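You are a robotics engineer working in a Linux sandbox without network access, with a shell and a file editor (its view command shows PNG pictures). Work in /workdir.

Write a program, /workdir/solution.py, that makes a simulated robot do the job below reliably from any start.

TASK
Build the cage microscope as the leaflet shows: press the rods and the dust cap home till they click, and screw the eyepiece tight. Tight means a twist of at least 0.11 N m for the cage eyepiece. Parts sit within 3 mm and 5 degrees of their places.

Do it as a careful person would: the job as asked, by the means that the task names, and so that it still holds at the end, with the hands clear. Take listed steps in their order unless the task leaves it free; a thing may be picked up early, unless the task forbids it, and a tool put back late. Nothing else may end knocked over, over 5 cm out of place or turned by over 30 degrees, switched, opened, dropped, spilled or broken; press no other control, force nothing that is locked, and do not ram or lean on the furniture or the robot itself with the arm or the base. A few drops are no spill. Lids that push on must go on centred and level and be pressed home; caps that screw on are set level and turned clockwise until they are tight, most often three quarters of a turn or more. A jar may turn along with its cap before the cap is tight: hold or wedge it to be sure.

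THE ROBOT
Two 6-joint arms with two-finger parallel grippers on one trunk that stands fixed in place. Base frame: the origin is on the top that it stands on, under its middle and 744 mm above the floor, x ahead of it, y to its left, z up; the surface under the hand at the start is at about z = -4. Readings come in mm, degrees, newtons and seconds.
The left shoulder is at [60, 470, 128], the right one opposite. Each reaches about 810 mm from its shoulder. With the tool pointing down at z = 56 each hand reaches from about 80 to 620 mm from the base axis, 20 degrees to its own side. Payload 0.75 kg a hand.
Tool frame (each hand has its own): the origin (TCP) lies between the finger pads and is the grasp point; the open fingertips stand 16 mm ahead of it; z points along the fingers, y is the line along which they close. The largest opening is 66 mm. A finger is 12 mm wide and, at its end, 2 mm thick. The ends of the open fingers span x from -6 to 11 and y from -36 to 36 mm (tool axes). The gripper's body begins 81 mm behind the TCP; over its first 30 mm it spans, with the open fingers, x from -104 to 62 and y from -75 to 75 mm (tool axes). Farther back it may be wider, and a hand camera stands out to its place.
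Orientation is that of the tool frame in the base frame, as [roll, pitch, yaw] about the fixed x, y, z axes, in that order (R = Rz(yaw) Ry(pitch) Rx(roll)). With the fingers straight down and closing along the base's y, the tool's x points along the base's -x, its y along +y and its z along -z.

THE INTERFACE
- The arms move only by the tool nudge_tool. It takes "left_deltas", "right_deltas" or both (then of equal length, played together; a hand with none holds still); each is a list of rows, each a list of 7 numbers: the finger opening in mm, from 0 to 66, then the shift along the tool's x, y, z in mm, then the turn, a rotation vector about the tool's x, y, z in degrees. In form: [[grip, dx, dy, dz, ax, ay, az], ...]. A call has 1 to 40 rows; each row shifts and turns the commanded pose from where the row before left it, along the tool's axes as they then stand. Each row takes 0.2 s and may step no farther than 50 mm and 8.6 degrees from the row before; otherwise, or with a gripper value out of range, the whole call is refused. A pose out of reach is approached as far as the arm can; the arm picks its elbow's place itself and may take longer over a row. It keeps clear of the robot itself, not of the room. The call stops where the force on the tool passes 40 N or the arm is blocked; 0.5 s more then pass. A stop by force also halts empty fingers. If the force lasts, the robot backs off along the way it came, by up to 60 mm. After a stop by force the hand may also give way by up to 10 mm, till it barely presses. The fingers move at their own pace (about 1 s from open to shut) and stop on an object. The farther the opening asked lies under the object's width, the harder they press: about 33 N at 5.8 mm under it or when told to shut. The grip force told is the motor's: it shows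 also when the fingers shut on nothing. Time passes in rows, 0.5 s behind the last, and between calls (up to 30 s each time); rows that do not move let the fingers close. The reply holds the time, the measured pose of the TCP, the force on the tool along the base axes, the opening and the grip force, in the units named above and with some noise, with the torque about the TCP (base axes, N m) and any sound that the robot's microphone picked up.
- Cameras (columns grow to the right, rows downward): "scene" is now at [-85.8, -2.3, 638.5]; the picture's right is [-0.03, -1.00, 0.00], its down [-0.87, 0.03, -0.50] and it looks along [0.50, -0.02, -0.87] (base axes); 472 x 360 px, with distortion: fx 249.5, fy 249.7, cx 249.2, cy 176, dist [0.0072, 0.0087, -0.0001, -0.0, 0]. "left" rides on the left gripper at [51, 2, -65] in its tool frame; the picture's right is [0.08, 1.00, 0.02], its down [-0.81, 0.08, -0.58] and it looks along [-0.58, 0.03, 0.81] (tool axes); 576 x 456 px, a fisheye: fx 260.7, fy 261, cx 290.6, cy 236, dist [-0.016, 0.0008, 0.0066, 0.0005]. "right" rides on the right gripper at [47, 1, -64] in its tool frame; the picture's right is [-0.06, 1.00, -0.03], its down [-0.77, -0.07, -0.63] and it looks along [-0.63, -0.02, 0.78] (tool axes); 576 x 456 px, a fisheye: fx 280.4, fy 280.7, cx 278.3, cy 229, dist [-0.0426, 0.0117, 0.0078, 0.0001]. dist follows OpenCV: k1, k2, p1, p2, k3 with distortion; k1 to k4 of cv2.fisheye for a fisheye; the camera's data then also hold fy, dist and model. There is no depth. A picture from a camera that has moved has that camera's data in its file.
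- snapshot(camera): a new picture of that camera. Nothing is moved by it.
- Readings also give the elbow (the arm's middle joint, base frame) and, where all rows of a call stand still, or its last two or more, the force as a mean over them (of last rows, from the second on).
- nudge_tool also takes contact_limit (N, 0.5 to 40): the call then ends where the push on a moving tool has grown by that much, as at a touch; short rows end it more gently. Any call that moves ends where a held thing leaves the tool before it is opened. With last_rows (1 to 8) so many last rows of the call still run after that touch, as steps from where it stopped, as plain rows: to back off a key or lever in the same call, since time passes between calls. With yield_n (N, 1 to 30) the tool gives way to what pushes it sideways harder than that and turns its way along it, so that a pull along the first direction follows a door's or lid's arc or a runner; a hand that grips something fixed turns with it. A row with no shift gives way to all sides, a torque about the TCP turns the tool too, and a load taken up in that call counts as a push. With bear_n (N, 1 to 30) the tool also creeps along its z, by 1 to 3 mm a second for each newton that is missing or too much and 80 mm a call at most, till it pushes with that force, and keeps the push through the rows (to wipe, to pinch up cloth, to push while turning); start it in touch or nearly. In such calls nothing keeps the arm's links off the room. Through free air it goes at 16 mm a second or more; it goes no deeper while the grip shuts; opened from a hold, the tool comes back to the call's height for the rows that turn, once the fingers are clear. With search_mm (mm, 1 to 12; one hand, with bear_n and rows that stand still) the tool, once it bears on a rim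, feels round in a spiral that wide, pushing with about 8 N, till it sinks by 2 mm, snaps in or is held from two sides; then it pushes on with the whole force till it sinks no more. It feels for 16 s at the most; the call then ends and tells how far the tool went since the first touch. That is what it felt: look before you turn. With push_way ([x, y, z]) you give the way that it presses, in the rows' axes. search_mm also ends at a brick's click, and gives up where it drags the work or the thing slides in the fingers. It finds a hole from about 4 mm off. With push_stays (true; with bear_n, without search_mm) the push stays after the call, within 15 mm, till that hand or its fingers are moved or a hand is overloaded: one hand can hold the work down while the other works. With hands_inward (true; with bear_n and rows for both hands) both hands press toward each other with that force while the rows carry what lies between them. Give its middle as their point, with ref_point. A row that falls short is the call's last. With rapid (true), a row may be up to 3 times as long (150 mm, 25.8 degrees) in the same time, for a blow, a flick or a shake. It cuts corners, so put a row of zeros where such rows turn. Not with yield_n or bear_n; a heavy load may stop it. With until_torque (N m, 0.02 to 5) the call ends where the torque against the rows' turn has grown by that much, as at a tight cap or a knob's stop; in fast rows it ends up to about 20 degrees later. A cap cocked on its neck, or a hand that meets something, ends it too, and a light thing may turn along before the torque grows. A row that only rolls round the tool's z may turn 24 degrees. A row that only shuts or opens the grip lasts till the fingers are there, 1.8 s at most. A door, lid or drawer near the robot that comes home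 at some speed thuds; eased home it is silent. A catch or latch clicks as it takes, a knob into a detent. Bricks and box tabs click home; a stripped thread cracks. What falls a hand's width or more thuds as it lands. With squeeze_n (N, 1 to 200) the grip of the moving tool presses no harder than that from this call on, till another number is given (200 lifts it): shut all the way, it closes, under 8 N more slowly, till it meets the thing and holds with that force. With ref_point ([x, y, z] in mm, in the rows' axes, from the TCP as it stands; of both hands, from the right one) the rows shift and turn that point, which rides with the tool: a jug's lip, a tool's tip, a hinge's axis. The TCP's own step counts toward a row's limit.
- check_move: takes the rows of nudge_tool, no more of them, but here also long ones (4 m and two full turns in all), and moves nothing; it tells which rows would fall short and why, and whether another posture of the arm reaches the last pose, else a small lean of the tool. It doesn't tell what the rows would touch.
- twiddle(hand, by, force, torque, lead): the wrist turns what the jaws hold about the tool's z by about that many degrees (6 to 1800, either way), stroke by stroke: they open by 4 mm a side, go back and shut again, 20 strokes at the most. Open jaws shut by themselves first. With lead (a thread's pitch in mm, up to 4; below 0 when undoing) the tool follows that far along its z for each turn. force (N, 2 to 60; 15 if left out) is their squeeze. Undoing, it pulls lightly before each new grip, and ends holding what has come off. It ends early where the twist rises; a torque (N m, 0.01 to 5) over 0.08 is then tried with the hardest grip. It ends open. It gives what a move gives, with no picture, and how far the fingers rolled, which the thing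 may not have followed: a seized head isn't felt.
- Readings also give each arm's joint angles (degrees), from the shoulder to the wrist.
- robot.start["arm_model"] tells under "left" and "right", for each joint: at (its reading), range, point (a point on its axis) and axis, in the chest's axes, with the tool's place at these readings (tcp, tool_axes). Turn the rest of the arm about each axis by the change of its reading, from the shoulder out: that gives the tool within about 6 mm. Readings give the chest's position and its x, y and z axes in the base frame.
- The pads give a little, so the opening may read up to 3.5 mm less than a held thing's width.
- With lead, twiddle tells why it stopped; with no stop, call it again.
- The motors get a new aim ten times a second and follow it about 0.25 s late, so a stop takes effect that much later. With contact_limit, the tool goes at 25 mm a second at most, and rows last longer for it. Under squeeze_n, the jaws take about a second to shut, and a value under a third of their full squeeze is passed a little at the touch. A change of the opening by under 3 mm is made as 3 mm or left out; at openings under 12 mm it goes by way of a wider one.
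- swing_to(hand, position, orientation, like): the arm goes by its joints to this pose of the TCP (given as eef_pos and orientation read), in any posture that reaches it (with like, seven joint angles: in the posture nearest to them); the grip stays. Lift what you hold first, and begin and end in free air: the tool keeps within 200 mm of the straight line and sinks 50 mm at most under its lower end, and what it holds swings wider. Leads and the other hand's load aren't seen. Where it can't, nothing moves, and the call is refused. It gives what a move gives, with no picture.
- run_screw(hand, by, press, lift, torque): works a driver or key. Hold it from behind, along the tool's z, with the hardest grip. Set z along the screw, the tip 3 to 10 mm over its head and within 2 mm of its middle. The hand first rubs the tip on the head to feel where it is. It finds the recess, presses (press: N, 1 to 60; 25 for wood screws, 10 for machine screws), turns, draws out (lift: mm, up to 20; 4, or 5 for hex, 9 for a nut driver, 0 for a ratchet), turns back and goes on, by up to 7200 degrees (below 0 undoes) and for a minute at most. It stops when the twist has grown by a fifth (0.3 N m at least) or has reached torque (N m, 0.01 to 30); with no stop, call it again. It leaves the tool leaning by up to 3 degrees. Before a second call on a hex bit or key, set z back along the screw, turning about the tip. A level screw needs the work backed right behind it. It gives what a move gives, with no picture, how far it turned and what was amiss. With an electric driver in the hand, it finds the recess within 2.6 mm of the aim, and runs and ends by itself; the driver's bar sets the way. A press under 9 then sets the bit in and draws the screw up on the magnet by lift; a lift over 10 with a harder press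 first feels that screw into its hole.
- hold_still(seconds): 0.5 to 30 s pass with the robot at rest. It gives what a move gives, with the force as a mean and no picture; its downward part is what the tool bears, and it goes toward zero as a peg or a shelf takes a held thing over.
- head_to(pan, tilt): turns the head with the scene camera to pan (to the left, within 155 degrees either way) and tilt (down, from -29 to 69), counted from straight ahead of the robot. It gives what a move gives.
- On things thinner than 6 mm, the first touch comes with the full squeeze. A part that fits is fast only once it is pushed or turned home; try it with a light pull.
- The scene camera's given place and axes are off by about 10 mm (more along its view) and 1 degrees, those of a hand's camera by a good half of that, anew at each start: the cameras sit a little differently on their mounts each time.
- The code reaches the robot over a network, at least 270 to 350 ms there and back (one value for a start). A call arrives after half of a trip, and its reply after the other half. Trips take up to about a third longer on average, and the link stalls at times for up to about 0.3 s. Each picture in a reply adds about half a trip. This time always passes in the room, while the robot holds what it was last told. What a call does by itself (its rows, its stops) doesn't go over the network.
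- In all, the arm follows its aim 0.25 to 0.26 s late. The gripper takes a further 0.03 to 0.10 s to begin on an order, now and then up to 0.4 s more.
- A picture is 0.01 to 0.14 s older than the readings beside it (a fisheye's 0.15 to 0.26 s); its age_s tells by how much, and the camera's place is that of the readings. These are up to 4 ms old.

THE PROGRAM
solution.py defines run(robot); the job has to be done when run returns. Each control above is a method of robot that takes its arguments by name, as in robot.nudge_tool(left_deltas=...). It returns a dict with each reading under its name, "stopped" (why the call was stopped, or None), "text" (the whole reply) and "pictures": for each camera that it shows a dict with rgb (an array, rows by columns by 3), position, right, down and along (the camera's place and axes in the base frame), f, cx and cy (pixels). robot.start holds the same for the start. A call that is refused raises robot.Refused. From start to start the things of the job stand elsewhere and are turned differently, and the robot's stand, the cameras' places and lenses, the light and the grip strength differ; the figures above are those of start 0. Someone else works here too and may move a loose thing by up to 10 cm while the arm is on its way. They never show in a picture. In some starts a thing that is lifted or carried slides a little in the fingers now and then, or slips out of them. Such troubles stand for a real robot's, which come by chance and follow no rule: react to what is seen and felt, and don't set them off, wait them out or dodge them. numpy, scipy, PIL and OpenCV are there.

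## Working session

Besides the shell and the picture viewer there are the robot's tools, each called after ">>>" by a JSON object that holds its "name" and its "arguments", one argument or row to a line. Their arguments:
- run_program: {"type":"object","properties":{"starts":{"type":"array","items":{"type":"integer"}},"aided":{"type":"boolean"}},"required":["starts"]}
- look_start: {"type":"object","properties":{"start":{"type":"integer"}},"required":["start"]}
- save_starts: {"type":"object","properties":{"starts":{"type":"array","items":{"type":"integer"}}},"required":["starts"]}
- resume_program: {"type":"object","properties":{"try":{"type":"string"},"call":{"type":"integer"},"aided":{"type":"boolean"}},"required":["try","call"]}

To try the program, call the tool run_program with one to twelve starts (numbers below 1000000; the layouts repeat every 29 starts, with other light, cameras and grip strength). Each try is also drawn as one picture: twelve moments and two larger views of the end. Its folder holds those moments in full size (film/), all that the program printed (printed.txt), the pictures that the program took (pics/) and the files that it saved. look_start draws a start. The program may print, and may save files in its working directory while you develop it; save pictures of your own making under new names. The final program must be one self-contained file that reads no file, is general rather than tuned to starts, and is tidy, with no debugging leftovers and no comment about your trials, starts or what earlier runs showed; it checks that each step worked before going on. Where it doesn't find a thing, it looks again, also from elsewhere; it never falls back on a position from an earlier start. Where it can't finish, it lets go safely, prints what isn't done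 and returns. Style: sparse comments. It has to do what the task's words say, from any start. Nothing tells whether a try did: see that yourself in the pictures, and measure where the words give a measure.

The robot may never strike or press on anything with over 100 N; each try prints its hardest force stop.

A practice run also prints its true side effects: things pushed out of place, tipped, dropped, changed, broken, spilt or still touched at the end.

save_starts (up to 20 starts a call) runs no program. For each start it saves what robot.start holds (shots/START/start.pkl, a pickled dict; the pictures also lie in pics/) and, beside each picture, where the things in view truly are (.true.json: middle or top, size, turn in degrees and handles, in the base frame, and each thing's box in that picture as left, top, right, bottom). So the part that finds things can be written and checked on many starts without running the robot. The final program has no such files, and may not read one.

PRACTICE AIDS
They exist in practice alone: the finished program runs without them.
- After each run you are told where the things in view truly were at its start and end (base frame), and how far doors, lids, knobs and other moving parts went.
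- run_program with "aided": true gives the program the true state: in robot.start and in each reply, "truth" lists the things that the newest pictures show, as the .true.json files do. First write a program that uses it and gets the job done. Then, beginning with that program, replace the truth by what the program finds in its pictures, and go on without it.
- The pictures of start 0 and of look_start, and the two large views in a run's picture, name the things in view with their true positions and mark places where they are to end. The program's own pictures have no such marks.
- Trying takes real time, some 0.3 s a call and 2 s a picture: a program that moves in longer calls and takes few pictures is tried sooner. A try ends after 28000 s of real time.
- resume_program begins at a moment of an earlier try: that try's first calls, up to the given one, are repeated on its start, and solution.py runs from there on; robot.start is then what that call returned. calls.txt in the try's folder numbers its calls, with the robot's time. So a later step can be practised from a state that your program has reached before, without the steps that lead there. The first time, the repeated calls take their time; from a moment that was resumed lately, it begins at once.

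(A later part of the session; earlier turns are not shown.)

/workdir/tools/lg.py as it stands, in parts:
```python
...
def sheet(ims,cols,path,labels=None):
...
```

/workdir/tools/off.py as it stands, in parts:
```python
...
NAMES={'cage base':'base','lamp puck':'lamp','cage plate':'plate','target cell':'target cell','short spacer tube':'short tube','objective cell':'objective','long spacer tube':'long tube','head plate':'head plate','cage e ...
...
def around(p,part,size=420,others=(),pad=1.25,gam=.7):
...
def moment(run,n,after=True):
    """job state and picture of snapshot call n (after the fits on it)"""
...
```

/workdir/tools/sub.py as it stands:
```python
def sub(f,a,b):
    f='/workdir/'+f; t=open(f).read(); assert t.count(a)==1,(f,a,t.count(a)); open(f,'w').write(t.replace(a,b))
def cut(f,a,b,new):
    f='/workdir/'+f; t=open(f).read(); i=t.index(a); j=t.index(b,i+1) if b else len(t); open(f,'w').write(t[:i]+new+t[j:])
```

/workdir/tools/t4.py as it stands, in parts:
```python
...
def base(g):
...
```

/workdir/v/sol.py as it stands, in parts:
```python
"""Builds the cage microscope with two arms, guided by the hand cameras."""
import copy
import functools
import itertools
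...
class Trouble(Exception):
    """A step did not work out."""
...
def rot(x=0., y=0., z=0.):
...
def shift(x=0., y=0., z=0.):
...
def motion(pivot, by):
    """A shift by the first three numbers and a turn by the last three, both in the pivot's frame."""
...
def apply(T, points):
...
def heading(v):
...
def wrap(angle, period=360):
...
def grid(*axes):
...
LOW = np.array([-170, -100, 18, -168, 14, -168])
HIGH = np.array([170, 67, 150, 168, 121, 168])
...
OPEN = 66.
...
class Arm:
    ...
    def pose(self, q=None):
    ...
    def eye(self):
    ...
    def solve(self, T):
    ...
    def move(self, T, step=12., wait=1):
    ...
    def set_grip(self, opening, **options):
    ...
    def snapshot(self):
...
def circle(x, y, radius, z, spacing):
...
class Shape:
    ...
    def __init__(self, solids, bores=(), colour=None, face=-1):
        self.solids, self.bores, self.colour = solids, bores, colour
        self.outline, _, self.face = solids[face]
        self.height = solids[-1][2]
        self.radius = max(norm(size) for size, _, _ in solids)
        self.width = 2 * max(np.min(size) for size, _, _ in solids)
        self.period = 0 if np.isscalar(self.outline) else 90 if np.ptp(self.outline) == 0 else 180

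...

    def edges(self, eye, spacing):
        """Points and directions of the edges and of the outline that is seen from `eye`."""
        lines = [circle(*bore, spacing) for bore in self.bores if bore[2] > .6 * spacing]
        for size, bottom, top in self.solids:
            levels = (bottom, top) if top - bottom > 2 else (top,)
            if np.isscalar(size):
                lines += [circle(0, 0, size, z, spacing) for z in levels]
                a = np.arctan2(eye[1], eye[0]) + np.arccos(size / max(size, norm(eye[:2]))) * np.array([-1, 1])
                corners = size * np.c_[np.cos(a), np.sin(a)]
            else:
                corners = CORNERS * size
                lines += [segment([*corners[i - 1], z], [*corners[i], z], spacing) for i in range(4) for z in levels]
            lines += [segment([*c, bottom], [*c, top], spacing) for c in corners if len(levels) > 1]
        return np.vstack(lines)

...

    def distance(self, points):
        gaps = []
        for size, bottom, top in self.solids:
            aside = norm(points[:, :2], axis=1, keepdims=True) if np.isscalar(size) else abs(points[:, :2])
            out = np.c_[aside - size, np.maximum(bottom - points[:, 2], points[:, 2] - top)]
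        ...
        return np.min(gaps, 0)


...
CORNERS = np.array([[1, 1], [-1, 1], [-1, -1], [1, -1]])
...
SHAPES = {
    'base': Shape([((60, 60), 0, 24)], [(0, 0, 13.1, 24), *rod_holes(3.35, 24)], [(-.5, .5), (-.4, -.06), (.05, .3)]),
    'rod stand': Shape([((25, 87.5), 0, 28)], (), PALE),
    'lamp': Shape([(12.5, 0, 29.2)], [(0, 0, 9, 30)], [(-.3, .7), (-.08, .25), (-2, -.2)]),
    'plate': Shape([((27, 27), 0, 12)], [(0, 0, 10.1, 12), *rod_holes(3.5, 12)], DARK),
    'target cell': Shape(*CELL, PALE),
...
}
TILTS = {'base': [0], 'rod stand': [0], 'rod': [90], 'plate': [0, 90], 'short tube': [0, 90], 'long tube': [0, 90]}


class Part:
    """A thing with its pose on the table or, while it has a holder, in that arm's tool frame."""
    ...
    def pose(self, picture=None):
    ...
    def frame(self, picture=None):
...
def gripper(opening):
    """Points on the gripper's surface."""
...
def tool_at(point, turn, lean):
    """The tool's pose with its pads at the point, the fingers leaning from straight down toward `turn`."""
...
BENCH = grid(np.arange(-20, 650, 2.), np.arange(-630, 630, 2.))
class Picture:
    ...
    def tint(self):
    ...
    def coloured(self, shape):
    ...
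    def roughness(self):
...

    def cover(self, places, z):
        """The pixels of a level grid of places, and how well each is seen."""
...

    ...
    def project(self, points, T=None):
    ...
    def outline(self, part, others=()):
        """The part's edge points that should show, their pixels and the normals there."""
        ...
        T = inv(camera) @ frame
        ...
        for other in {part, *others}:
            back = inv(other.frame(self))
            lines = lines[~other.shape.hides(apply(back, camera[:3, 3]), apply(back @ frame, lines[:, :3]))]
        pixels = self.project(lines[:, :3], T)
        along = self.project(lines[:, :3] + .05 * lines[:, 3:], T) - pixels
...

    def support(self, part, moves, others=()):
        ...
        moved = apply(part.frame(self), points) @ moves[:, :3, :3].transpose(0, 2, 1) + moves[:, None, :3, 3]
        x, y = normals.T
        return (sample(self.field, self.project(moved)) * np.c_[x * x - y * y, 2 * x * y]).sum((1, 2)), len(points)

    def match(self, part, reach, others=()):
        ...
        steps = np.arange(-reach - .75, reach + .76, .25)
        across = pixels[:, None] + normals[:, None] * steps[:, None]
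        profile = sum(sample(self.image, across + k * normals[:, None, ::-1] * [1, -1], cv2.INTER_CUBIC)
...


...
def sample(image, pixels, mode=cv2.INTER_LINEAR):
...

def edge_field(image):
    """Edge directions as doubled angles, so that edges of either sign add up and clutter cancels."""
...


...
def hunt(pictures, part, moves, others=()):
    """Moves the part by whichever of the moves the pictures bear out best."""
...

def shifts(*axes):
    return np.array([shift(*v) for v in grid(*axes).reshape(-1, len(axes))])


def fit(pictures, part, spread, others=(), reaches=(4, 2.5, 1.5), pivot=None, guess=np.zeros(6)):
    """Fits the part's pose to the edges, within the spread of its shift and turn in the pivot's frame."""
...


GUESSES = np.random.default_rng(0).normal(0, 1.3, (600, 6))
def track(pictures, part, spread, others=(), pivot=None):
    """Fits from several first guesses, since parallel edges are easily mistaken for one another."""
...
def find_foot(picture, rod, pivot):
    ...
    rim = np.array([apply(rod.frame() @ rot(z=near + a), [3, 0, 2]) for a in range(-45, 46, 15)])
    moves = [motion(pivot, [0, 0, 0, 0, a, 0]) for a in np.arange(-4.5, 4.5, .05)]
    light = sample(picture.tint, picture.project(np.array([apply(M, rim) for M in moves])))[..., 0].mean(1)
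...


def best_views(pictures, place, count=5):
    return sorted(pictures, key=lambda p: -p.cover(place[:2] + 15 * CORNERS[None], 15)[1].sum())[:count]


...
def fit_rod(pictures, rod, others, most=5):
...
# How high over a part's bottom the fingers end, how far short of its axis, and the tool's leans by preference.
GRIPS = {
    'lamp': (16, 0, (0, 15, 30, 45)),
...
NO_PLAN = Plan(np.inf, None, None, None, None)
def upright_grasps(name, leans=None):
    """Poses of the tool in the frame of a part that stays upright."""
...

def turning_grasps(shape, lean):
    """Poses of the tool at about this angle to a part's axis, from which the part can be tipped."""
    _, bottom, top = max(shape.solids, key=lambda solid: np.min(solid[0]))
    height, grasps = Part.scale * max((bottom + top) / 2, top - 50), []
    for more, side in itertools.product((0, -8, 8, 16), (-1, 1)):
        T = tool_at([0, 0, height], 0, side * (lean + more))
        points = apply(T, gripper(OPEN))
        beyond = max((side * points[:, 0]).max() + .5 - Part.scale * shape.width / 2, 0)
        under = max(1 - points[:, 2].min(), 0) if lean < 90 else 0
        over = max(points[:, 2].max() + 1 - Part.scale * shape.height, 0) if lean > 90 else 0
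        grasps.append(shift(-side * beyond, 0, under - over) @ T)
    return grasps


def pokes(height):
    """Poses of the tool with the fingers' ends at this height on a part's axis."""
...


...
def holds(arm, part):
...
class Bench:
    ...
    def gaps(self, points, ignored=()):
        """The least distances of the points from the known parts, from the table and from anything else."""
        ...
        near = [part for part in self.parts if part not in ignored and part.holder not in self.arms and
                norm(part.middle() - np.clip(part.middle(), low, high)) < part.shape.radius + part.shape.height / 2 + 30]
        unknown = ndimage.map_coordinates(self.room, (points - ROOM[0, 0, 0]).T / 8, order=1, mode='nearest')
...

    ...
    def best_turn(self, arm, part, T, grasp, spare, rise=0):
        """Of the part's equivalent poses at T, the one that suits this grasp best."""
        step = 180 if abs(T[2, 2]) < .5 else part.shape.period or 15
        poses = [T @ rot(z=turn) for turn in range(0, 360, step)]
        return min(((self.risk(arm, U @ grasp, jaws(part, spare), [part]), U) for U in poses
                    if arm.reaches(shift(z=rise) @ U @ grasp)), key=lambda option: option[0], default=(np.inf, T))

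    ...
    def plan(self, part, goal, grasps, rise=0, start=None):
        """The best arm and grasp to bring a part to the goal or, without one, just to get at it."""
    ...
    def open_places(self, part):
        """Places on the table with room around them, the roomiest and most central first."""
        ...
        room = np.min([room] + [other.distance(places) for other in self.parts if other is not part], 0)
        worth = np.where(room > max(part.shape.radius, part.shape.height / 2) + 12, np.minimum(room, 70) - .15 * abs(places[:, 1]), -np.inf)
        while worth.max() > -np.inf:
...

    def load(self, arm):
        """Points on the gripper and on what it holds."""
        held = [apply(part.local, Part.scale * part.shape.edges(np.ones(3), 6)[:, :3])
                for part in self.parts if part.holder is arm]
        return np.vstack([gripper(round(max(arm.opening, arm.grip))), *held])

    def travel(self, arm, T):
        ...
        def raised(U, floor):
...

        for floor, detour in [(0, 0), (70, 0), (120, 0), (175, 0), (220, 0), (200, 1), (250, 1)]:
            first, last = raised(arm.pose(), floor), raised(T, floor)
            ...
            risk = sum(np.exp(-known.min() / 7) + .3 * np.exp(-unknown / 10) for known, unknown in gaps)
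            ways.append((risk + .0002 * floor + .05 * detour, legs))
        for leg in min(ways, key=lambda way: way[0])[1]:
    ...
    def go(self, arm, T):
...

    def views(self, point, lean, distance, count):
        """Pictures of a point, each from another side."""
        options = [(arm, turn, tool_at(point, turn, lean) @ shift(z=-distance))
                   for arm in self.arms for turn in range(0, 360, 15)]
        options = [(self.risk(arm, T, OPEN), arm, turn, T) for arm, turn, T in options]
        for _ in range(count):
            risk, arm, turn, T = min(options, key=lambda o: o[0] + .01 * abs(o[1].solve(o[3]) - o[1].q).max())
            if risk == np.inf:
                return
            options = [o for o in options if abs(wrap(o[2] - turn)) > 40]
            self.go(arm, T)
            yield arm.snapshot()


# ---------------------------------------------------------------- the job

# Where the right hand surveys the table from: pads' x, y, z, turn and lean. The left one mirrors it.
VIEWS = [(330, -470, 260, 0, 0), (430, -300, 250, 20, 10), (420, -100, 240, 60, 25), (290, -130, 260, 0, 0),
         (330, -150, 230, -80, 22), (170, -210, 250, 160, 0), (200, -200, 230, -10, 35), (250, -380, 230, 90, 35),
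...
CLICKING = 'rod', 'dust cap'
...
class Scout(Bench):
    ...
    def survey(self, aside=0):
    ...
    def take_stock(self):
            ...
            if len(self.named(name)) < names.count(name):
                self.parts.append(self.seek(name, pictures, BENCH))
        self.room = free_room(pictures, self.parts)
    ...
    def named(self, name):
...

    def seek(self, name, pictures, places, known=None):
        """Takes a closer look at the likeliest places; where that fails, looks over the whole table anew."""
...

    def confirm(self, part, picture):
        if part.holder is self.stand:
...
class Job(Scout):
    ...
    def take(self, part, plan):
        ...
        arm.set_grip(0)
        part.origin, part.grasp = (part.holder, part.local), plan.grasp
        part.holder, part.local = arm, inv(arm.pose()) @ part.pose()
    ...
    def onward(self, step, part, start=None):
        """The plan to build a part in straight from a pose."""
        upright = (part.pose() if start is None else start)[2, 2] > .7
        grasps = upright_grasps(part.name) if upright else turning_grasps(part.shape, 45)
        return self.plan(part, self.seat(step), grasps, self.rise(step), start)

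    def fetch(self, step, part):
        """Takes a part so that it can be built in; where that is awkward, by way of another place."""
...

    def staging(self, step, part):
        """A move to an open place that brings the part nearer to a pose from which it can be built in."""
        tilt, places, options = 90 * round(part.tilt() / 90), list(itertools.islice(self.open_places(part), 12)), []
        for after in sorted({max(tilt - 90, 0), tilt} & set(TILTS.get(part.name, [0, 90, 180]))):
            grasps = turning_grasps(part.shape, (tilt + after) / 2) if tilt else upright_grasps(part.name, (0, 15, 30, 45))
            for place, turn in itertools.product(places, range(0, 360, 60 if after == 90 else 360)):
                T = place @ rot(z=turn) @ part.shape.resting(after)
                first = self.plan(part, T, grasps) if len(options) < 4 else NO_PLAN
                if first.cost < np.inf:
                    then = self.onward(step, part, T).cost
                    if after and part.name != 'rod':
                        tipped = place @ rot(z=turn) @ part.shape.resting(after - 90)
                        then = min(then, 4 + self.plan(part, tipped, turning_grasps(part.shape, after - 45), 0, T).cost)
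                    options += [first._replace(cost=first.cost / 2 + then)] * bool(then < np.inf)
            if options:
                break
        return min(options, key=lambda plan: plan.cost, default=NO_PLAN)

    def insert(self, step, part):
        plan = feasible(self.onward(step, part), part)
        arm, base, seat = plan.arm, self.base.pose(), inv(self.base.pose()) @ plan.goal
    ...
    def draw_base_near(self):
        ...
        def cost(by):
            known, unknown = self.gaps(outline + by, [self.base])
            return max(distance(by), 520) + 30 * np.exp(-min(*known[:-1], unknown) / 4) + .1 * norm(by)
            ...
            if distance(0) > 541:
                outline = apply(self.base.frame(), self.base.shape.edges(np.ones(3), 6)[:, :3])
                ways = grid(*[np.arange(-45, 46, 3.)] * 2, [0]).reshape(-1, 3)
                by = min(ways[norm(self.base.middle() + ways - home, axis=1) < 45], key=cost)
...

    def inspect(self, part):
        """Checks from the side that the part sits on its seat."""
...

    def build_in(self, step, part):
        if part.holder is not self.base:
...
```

View /workdir/v/a.png

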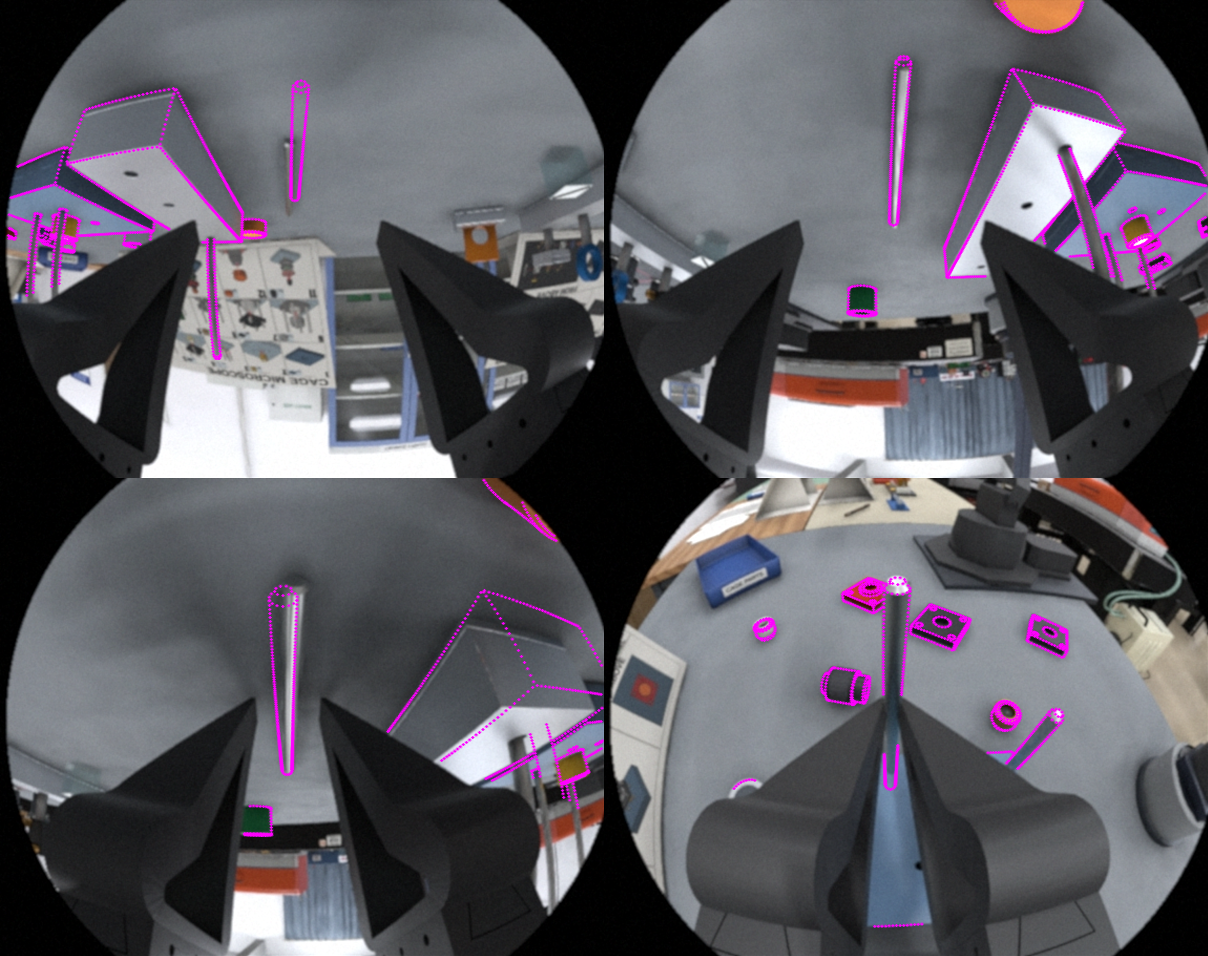

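```bash
cd /workdir/tools; cp -r ../src /tmp/src_027; cat > /tmp/ed.py <<'E'
from sub import *
a,c,d,e,f,g=['src/%s.py'%n for n in('a_base','c_parts','d_vision','e_survey','f_plan','g_job')]
# ---- parts
sub(c,"""TILTS = {'base': [0], 'rod stand': [0], 'rod': [90], 'plate': [0, 90], 'short tube': [0, 90], 'long tube': [0, 90]}
""","""STEADY = 'base', 'rod stand'
REVERSIBLE = 'rod', 'plate', 'short tube', 'long tube'
""")
sub(c,"""    def edges(self, eye, spacing):
        \"\"\"Points and directions""","""    def reversed(self):
        return shift(z=Part.scale * self.height) @ rot(y=180)

    def edges(self, eye, spacing):
        \"\"\"Points and directions""")
sub(c,"""        self.width = 2 *""","""        self.span = np.hypot(self.radius, self.height / 2)
        self.width = 2 *""")
sub(c,"""    def distance(self, points):
        return self.shape.distance(apply(inv(self.frame()), points)) * self.scale
""","""    def points(self):
        return apply(self.frame(), self.shape.edges(np.ones(3), 6)[:, :3])

    def distance(self, points):
        return self.shape.distance(apply(inv(self.frame()), np.atleast_2d(points))) * self.scale

    def hides(self, eye, points, picture=None):
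        back = inv(self.frame(picture))
        return self.shape.hides(apply(back, eye), apply(back, np.atleast_2d(points)))
""")
# ---- vision
sub(d,"""            back = inv(other.frame(self))
            lines = lines[~other.shape.hides(apply(back, camera[:3, 3]), apply(back @ frame, lines[:, :3]))]
""","""            lines = lines[~other.hides(camera[:3, 3], apply(frame, lines[:, :3]), self)]
""")
sub(d,"""        x, y = normals.T
        return (sample(self.field, self.project(moved)) * np.c_[x * x - y * y, 2 * x * y]).sum((1, 2)), len(points)
""","""        return np.tensordot(sample(self.field, self.project(moved)), doubled(normals)), len(points)

    def sweep(self, part, ways):
        \"\"\"The same, quickly and roughly, for small shifts.\"\"\"
        _, pixels, normals = self.outline(part)
        steps = self.project(part.middle() + ways) - self.project(part.middle())
        return np.tensordot(sample(self.field, pixels + steps[:, None]), doubled(normals)), len(pixels)
""")
sub(d,"""    def cover(self, places, z):""",'''    def silhouette(self, part):
        hull = cv2.convexHull(self.project(part.points()).astype(np.int32))
        return cv2.fillConvexPoly(np.zeros_like(self.clear), hull, 1) * self.clear > 0

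    def without(self, parts):
        """A copy in which the edges of these parts are masked."""
        picture = copy.copy(self)
        picture.clear = self.clear.copy()
        for part in parts:
            for pixel in self.outline(part, parts)[1].round().astype(int):
                cv2.circle(picture.clear, pixel, 3, 0, -1)
        return picture

    def oddness(self, shape, known):
        """How much each pixel speaks for a thing like this, and against the table and the known parts."""
        faces = {part: self.silhouette(part) for part in known}
        table = ~np.any(list(faces.values()), 0)
        ground = ~np.any([face for part, face in faces.items() if part.name != 'base'], 0)
        odd = ((self.tint / np.float32([.3, .15, .15])) ** 2).sum(2) * table + self.roughness() / 50 * self.clear
        alike = self.coloured(shape) * ground
        return (1 - np.exp(-odd - 3 * alike * ~table)) * (1 + alike)

    def cover(self, places, z):''')
sub(d,"def edge_field(image):","""def doubled(ways):
    x, y = np.moveaxis(ways, -1, 0)
    return np.stack([x * x - y * y, 2 * x * y], -1, dtype=np.float32)


def edge_field(image):""")
cut(d,"def shifts(*axes)","def fit(","")
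sub(d,"np.arange(-4.5, 4.5, .05)","np.arange(-9, 9, .05)")
cut(d,"def best_views(",None,'''def best_views(pictures, place, count=5):
    return sorted(pictures, key=lambda p: -p.cover(place[:2] + 15 * CORNERS[None], place[2])[1].sum())[:count]
''')
open('/workdir/src/e_zsearch.py','w').write('''# ---------------------------------------------------------------- search for things in any pose

def strays(pictures, shape, known, places, count):
    """The likeliest middles of things of this size that are none of the known parts."""
    cell, size, lowest = places[1, 0, 0] - places[0, 0, 0], max(shape.radius, 8), min(shape.radius, shape.height / 2)
    oddness, scores = [cv2.GaussianBlur(p.oddness(shape, known), (0, 0), 1.5) for p in pictures], []
    levels = lowest + np.r_[0:42:6, 45:150:9]
    for z in levels:
        views = [picture.cover(places, z) for picture in pictures]
        odd = sum(sample(image, pixels) * weight for image, (pixels, weight) in zip(oddness, views))
        points = np.insert(places.reshape(-1, 2), 2, z, 1)
        apart = np.min([part.distance(points) for part in known], 0).reshape(odd.shape)
        odd *= (apart > 1) / (.1 + sum(weight for _, weight in views))
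        score = cv2.GaussianBlur(odd, (0, 0), .6 * size / cell) - cv2.GaussianBlur(odd, (0, 0), 1.4 * size / cell)
        scores.append(score * (apart > lowest - 3) * (np.minimum(apart, z) < min(shape.span, 30)))
    scores = np.array(scores)
    for _ in range(count):
        level, *i = np.unravel_index(scores.argmax(), scores.shape)
        place = np.append(places[tuple(i)], levels[level])
        scores[np.hypot(norm(places - place[:2], axis=2), (levels[:, None, None] - place[2]) / 1.5) < 30] = 0
        yield place


def attitudes(shape, tilts, step):
    for tilt in tilts:
        for turn in np.linspace(0, 360, int(360 / step * np.sin(np.radians(tilt))) + 1, endpoint=False):
            for spin in np.arange(0, shape.period or 1, step) if tilt != 90 else [0]:
                yield rot(z=turn) @ rot(y=tilt) @ rot(z=spin)


def likely_poses(pictures, name, place, turns):
    """Of these turns of a part, the few that match best, each shifted to where it does."""
    part, results = Part(name, np.eye(4)), []
    steps = np.linspace(-1, 1, 13) * max(12, part.shape.radius / 3)
    ways = grid(steps, steps, np.arange(-9, 10, 3)).reshape(-1, 3)
    for turn in turns:
        part.local = shift(*place) @ turn @ shift(z=-Part.scale * part.shape.height / 2)
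        part.local = shift(z=max(0, 9 - part.points()[:, 2].min())) @ part.local
        hits, counts = map(sum, zip(*(picture.sweep(part, ways) for picture in pictures)))
        results.append((hits.max() - .2 * counts, shift(*ways[hits.argmax()]) @ part.local))
    return [T for _, T in sorted(results, key=lambda result: -result[0])[:8]]


def rod_poses(pictures, place):
    """The straight stretches through about this place that the pictures' edges run along."""
    turns = np.array(list(attitudes(SHAPES['rod'], np.arange(0, 91, 2.5), 2.5)))
    for rise in (-8, -4, 0, 4, 8):
        points, score = place + [0, 0, rise] + turns[:, None, :3, 2] * np.arange(-128, 129, 8)[:, None], 0
        for picture in pictures:
            pixels = picture.project(points)
            along = doubled(np.gradient(pixels, axis=1))
            field = sample(cv2.GaussianBlur(picture.field, (0, 0), 2.5), pixels)
            score = score - (field * along).sum(2) / (norm(along, axis=2) + 1)
        score = ndimage.uniform_filter1d(np.where(points[..., 2] > -2, score, -1), 15, mode='constant')
        i = np.unravel_index(score.argmax(), score.shape)
        rod = Part('rod', shift(*points[i]) @ turns[i[0]] @ shift(z=-64 * Part.scale))
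        for spread in (2, 1):
            hunt(pictures, rod, np.array([motion(shift(*rod.middle()), x * spread) for x in GUESSES]))
            hunt(pictures, rod, np.array([motion(rod.local, [0, 0, z, 0, 0, 0]) for z in range(-25, 26)]))
        yield rod.local


def settled(part):
    """The nearest pose of rest on the table."""
    tilt, T = 90 * round(part.tilt() / 90), part.pose()
    turn = heading(T[:3, 2]) if tilt == 90 else heading(T[:3, 1]) - 90
    return Part(part.name, shift(*part.middle()[:2]) @ rot(z=turn) @ part.shape.resting(tilt))


def refine(pictures, name, poses, known):
    """The best fit from any of these poses; one that rests on the table is preferred."""
    options = []
    for T in poses:
        free = Part(name, T)
        fits = [(fit(pictures, free, [3, 3, 3, 6, 6, 6], known, (4, 3, 2, 1.5)), .31, free)]
        resting = settled(free)
        if name in STEADY or abs(resting.middle() - free.middle())[2] < 5:
            fits.append((fit(pictures, resting, [3, 3, 0, 0, 0, 6], known), .25, resting))
        for score, chance, part in fits[name in STEADY:]:
            shown = sum(len(picture.outline(part, known)[0]) for picture in pictures)
            overlap = -min(part.points()[:, 2].min(), *(other.distance(part.middle())[0] for other in known))
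            options.append(((score - chance) * shown, score, part) if overlap < 3 else (-np.inf, 0, part))
    return max(options, key=lambda option: option[0])[1:]


def tumbled(pictures, name, place, known):
    """How well and in which pose a part fits at about this place: flat on a face, or else leaning on something."""
    shape = SHAPES[name]
    if name == 'rod':
        return refine(pictures, name, rod_poses(pictures, place), known)
    most, step = 0 if name in STEADY else 90 if name in REVERSIBLE else 180, 240 / shape.span
    flat = likely_poses(pictures, name, place, attitudes(shape, range(0, most + 1, 90), step))
    score, part = refine(pictures, name, flat, known)
    if score < .6 and most and min(other.distance(place)[0] for other in known) < shape.span + 5:
        leaning = likely_poses(pictures, name, place, attitudes(shape, np.arange(10, most, 13), 13))
        score, part = refine(pictures, name, [part.local, *leaning], known)
    return score, part


def hue_fits(pictures, part):
    hues = np.vstack([picture.tint[picture.silhouette(part)][:, 1:] for picture in pictures])
    low, high = np.transpose(part.shape.colour[1:])
    return ((hues > low - .03) & (hues < high + .03)).all(1).sum() / (len(hues) + 1)
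''')
# ---- planning
cut(f,"GRIPS = {","Plan = ","""LEANS = 0, 15, 30, 42, -15, -30, -42
GRIPS = {
    'lamp': (16, 0, LEANS),
    'rod': (112, 0, (0, 12, 24, 36)),
    'plate': (3, 0, LEANS),
    'target cell': (8, 0, (48, 54, 42)),
    'short tube': (7, 1.5, (54, 58, 50)),
    'objective': (8, 0, (48, 54, 42)),
    'long tube': (21, 1.5, (54, 0, 58, 50)),
    'head plate': (3, 0, LEANS),
    'eyepiece': (14, 0, LEANS),
    'dust cap': (4, 0, LEANS),
}
""")
cut(f,"def turning_grasps","def pokes",'''def turning_grasps(shape, lean):
    """Poses of the tool at about this angle to a part's axis, from which the part can be tipped."""
    _, bottom, top = max(shape.solids, key=lambda solid: np.min(solid[0]))
    grasps = []
    for more, side in itertools.product((0, 8, -8, 16), (1, -1)):
        T = tool_at([0, 0, Part.scale * (bottom + top) / 2], 0, side * (lean + more))
        x, _, z = apply(T, gripper(OPEN)[:4]).T
        beyond = max((side * x).max() + .8 - Part.scale * shape.width / 2, 0)
        within = max(1 - z.min(), 0) + min(Part.scale * shape.height - 1 - z.max(), 0)
        grasps.append(shift(-side * beyond, 0, within) @ T)
    return grasps


''')
sub(f,"""        step = 180 if abs(T[2, 2]) < .5 else part.shape.period or 15
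        poses = [T @ rot(z=turn) for turn in range(0, 360, step)]
""","""        poses = [T] if part.shape.period else [T @ rot(z=heading(T[2]))]
        if part.name in REVERSIBLE and T[2, 2] < .7:
            poses.append(poses[0] @ part.shape.reversed())
        poses = [U @ rot(z=turn) for U in poses for turn in range(0, 360, part.shape.period or 15)]
        poses = [U for U in poses if abs(U[2, 1]) < (.6 if part.shape.period else .2)]
""")
sub(f,"< part.shape.radius + part.shape.height / 2 + 30]","< part.shape.span + 35]")
sub(f,"room > max(part.shape.radius, part.shape.height / 2) + 12","room > part.shape.span + 10")
sub(f,"""        held = [apply(part.local, Part.scale * part.shape.edges(np.ones(3), 6)[:, :3])
                for part in self.parts if part.holder is arm]
""","""        held = [apply(inv(arm.pose()), part.points()) for part in self.parts if part.holder is arm]
""")
cut(f,"        for floor, detour in [","            across = ","""        routes = [(floor, floor, 0) for floor in (0, 60, 90, 120, 170, 200, 240)] + [(200, 200, 1), (250, 250, 1)]
        for early, late, detour in routes + [(65, 170, 0), (65, 200, 0)] * (arm.grip == 0):
            first, last = raised(arm.pose(), early), raised(T, late)
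            middle = [raised(tool_at([300, 220 * arm.sign, 0], -45 * arm.sign, 10), late)] * detour
            if early < late:
                share = 130 / max(norm((last - first)[:2, 3]), 130)
                beside = shift(z=-300) @ arm.pose(share * arm.solve(first) + (1 - share) * arm.solve(last))
                middle = [raised(beside, early), raised(beside, late)]
            stops = [np.clip(arm.solve(U), LOW, HIGH) for U in (first, *middle, last)]
""")
sub(f,"risk + .0002 * floor + .05 * detour","risk + (.0001 if arm.grip else .001) * (early + late) + .05 * detour")
cut(f,"    def views(self",None,'''    def views(self, point, lean, distance, count):
        """Pictures of a point, each from another side."""
        options, others = [], [part for part in self.parts if 2 < part.distance(point)[0] < 150]
        stances = [(lean, distance), (lean + 20, distance), (lean, distance + 60), (lean + 25, .6 * distance)]
        for arm, turn, (rank, (lean, distance)) in itertools.product(self.arms, range(0, 360, 20), enumerate(stances)):
            T = tool_at(point, turn, lean) @ shift(z=-distance)
            risk = self.risk(arm, T, OPEN) + .5 * rank + 20 * (arm.grip == 0)
            if risk < np.inf and self.gaps(apply(T, self.load(arm)))[0].min() > 6:
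                hidden = any(part.hides((T @ arm.eye())[:3, 3], point)[0] for part in others)
                options.append((risk + 1.5 * hidden, arm, turn, T))
        if not options:
            raise Trouble('a place is out of sight')
        for _ in range(count):
            _, arm, turn, T = min(options, key=lambda o: o[0] + .01 * abs(o[1].solve(o[3]) - o[1].q).max())
            options = [(o[0] + 8 * max(0, 1 - abs(wrap(o[2] - turn)) / 100), *o[1:]) for o in options]
            self.go(arm, T)
            yield arm.snapshot()
''')
# ---- job
cut(g,"    def seek(self","    def confirm(",'''    def seek(self, name, pictures, places, known):
        """Takes a closer look at the likeliest places; where that fails, looks over the whole table anew."""
        for aside in (25, -25, None):
            pictures, guesses = [picture.without(known) for picture in pictures], []
            for place in strays(pictures, SHAPES[name], known, places, 5 + len(pictures) // 2):
                guesses.append(tumbled(best_views(pictures, place, 4), name, place, known))
                if guesses[-1][0] > .68:
                    break
            for _, guess in sorted((g for g in guesses if g[0] > .25), key=lambda g: -g[0])[:3]:
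                with contextlib.suppress(Trouble):
                    closer = [picture.without(known) for picture in self.views(guess.middle(), 15, 90, 3)]
                    poses = [guess.local, tumbled(closer, name, guess.middle(), known)[1].local]
                    score, part = refine(closer, name, poses, known)
                    if score > .5 and hue_fits(closer, part) > .1:
                        return part
            if aside:
                pictures, places = self.survey(aside), BENCH[::2, ::2]
        raise Trouble(f'the {name} is not to be found')

    def locate(self, part):
        """Checks that a part is where it was last known to be, and looks around for it if not."""
        (x, y, z), old = part.middle(), part.pose()
        known = [other for other in self.parts if part not in (other, other.holder) and other.holder not in self.arms]
        views = self.views([x, y, min(z, 60)], 15, 190, 5)
        pictures = list(itertools.islice(views, 2))
        if part.holder is self.stand and fit_rod(pictures, part, self.parts) > .4:
            return
        if track(pictures, part, [2, 2, .5, 0, 0, 2], self.parts) > (.5 if part.name in STEADY else .65):
            return
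        places = grid(*[np.arange(v - 240, v + 240, 3) for v in (x, y)])
        T = self.seek(part.name, [*pictures, *views], places, known).local
        if part.name in STEADY:
            turn = heading((inv(old) @ T)[:, 0])
            T = T @ rot(z=wrap(turn, part.shape.period) - turn)
        part.holder, part.local = None, T

''')
sub(g,"self.seek(name, pictures, BENCH))","self.seek(name, pictures, BENCH[::2, ::2], self.parts))")
sub(a,"import copy\n","import contextlib\nimport copy\n")
sub(g,"""        upright = (part.pose() if start is None else start)[2, 2] > .7
        grasps = upright_grasps(part.name) if upright else turning_grasps(part.shape, 45)
""","""        grasps = upright_grasps(part.name)
        if abs((part.pose() if start is None else start)[2, 2]) < .9:
            grasps = turning_grasps(part.shape, 45)[::2 if part.name == 'rod' else 1] + grasps
""")
cut(g,"    def staging(self","    def insert(",'''    def staging(self, step, part):
        """A move to an open place that brings the part nearer to a pose from which it can be built in."""
        tilt = min(part.tilt(), 180 - part.tilt()) if part.name in REVERSIBLE else part.tilt()
        places, options = list(itertools.islice(self.open_places(part), 12)), []
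        for after in [90] if part.name == 'rod' else [after for after in (0, 90, 180) if -125 < after - tilt < 60]:
            grasps = turning_grasps(part.shape, (tilt + after) / 2) if tilt > 10 else upright_grasps(part.name, LEANS)
            for place, turn in itertools.product(places, range(0, 360, 60) if after == 90 else (0, 45)):
                T = place @ rot(z=turn) @ part.shape.resting(after)
                first = self.plan(part, T, grasps) if len(options) < 6 else NO_PLAN
                if first.cost < np.inf:
                    then = self.onward(step, part, T).cost
                    if after and part.name != 'rod':
                        tipped = place @ rot(z=turn) @ part.shape.resting(after - 90)
                        then = min(then, 6 + self.plan(part, tipped, turning_grasps(part.shape, after - 45), 0, T).cost)
                    options += [first._replace(cost=first.cost / 2 + then)] * bool(then < np.inf)
            if options:
                break
        return min(options, key=lambda plan: plan.cost, default=NO_PLAN)

''')
sub(g,"part.origin, part.grasp = (part.holder, part.local), plan.grasp","part.grasp = plan.grasp")
sub(g,"                outline = apply(self.base.frame(), self.base.shape.edges(np.ones(3), 6)[:, :3])\n","")
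sub(g,"self.gaps(outline + by,","self.gaps(self.base.points() + by,")
cut(g,"    def inspect(self","    def build_in(",'''    def seated(self, part):
        seat = self.base.pose() @ part.seat
        off = part.middle() - apply(seat, [0, 0, Part.scale * part.shape.height / 2])
        return norm(off) < 2.5 and (part.tilt() < 4.5 or part.name in REVERSIBLE and part.tilt() > 175.5)

    def inspect(self, part):
        """Checks from the side that the part sits on its seat."""
        pictures, others = [], [other for other in self.parts if other is not part]
        self.base.local = shift(*self.base.local[:2, 3]) @ rot(z=heading(self.base.local[:, 0]))
        for picture in self.views(part.middle(), 35, 110, 3):
            pictures.append(picture)
            track(pictures, self.base, [1.5, 1.5, .3, 0, 0, 1], others)
            part.local = part.seat
            if track(pictures, part, [.7, .7, 2, 1, 1, 1], self.parts) > .35 and self.seated(part):
                return
        part.local = part.seat
        if not (part.fast and part.name in CLICKING):
            raise Trouble(f'the {part.name} does not sit right')

    def recover(self, step, part):
        """Gets the hands clear and finds out how things now stand."""
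        for arm in self.arms:
            if part.holder is arm and not holds(arm, part):
                part.holder, part.local = None, shift(z=10 - part.middle()[2]) @ part.pose()
            if arm.grip < OPEN:
                if part.holder is not arm:
                    arm.set_grip(max(arm.grip, arm.opening + 5))
                arm.move(shift(z=50) @ arm.pose(), 5)
                arm.grip = 0 if part.holder is arm else OPEN
        self.locate(self.base)
        if step.name == 'rod':
            self.locate(self.stand)
        if part.holder not in self.arms:
            self.locate(part)
            if self.seated(part):
                part.holder, part.local = self.base, part.seat
            elif part.holder is self.base:
                part.holder, part.local = None, part.pose()

''')
E
python3 - < /tmp/ed.py; cat > h2.py <<'E'
# h2.py RUN name n,n,n : offline search with these snapshots
from off import *
def search(run,name,ns,show=True,count=7):
    M=[moment(run,n,False) for n in ns]; job=M[-1][0]; pics=[m[1] for m in M]
    cand=[p for p in job.named(name) if p not in job.built]; part=min(cand,key=lambda p:(p.holder is not None,abs(p.middle()[2]-10)))
    known=[p for p in job.parts if p is not part]
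    th={tuple(t['centre']):t['tilt'] for p in pics for t in p.truth or [] if NAMES.get(t['name'])==name and min(norm(k.middle()-t['centre']) for k in known)>13}
    print('true',th,'last',part.middle())
    x,y,_=part.middle(); t=time.time(); pics=[p.without(known) for p in pics]
    places=BENCH[::2,::2] if len(ns)>10 else grid(*[np.arange(v-240,v+240,3) for v in(x,y)])
    out=[]
    for place in strays(pics,SHAPES[name],known,places,count):
        b=best_views(pics,place,4); s,p=tumbled(b,name,place,known); out.append((s,p,b)); print(place.round(),round(s,2),p.middle().round(1),round(p.tilt(),1),round(hue_fits(b,p),2),round(time.time()-t,1))
    s,p,b=max(out,key=lambda o:o[0])
    if show: sheet([around(q,p,320,known,1.6) for q in b],4,'/workdir/v/a.png',[q.n for q in b])
if __name__=='__main__': search(sys.argv[1],sys.argv[2],[int(v) for v in sys.argv[3].split(',')],count=int(sys.argv[4]) if len(sys.argv)>4 else 7)
E
python3 h2.py ../runs/027_start23 rod 261,264,275,281; python3 h2.py ../runs/027_start27 rod 228,232,242,247;  python3 h2.py ../runs/027_start13 plate 525,532,500
```

```text
true {(269.0, 133.0, -6.0): 90} last [301.54  39.58   2.94]
[221. 145.   3.] 0.7 [272.2 128.4   2.9] 90.0 1.0 2.5
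[434. 277.  27.] 0.38 [333.1 341.2   2.9] 90.0 1.0 3.3
[323. 118.   3.] 0.7 [272.1 128.4   2.9] 90.0 1.0 4.5
[254. 136.   3.] 0.7 [272.2 128.4   2.9] 90.0 1.0 5.7
[287. 127.   3.] 0.68 [270.8 128.8   2.9] 90.0 1.0 6.8
[500. 109.   9.] 0.6 [502.7  49.    2.9] 90.0 1.0 8.0
[227. 106.  48.] 0.47 [283.3  99.5  33.9] 82.3 1.0 8.9
true {(304.0, 122.0, 31.0): 84} last [313.27 179.86   3.2 ]
[283. 417.  21.] 0.62 [311.2 447.4  32.9] 78.9 1.0 2.2
[373.  15.   9.] 0.44 [382.9  68.6   3.2] 90.0 0.87 3.1
[373.  57.   3.] 0.46 [380.1  69.    3.2] 90.0 0.82 4.1
[346. 417.  27.] 0.53 [250.9 405.4  51.3] 82.2 1.0 4.9
[319. 141.  15.] 0.41 [320.8 124.8  13.8] 90.0 0.79 5.7
[361. 174.  33.] 0 [376.2 108.1  10. ] 73.6 0.93 6.6
[367.  93.   3.] 0.32 [374.4  79.4   3.2] 90.0 0.75 7.5
true {(116.0, -26.0, 4.0): 0} last [315.79   0.29   5.95]
[115. -27.   6.] 0.85 [110.9 -26.6   6. ] 0.0 1.0 2.4
[ 85. -27.   6.] 0.23 [ 92.9 -24.4   6. ] 0.0 1.0 3.4
[142. -33.  24.] 0.36 [131.4 -28.7  26.8] 90.0 1.0 4.4
[553. -72.  24.] 0.45 [567.8 -80.6  26.8] 90.0 0.65 5.3
[130.  -3.  24.] 0.37 [123.6 -16.3  19.2] 6.1 1.0 6.2
[535. -96.  24.] 0.55 [ 547.8 -100.5   47.4] 91.1 1.0 7.0
[ 553. -117.    6.] 0.63 [ 565.9 -113.4   37.6] 88.8 1.0 7.7
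```

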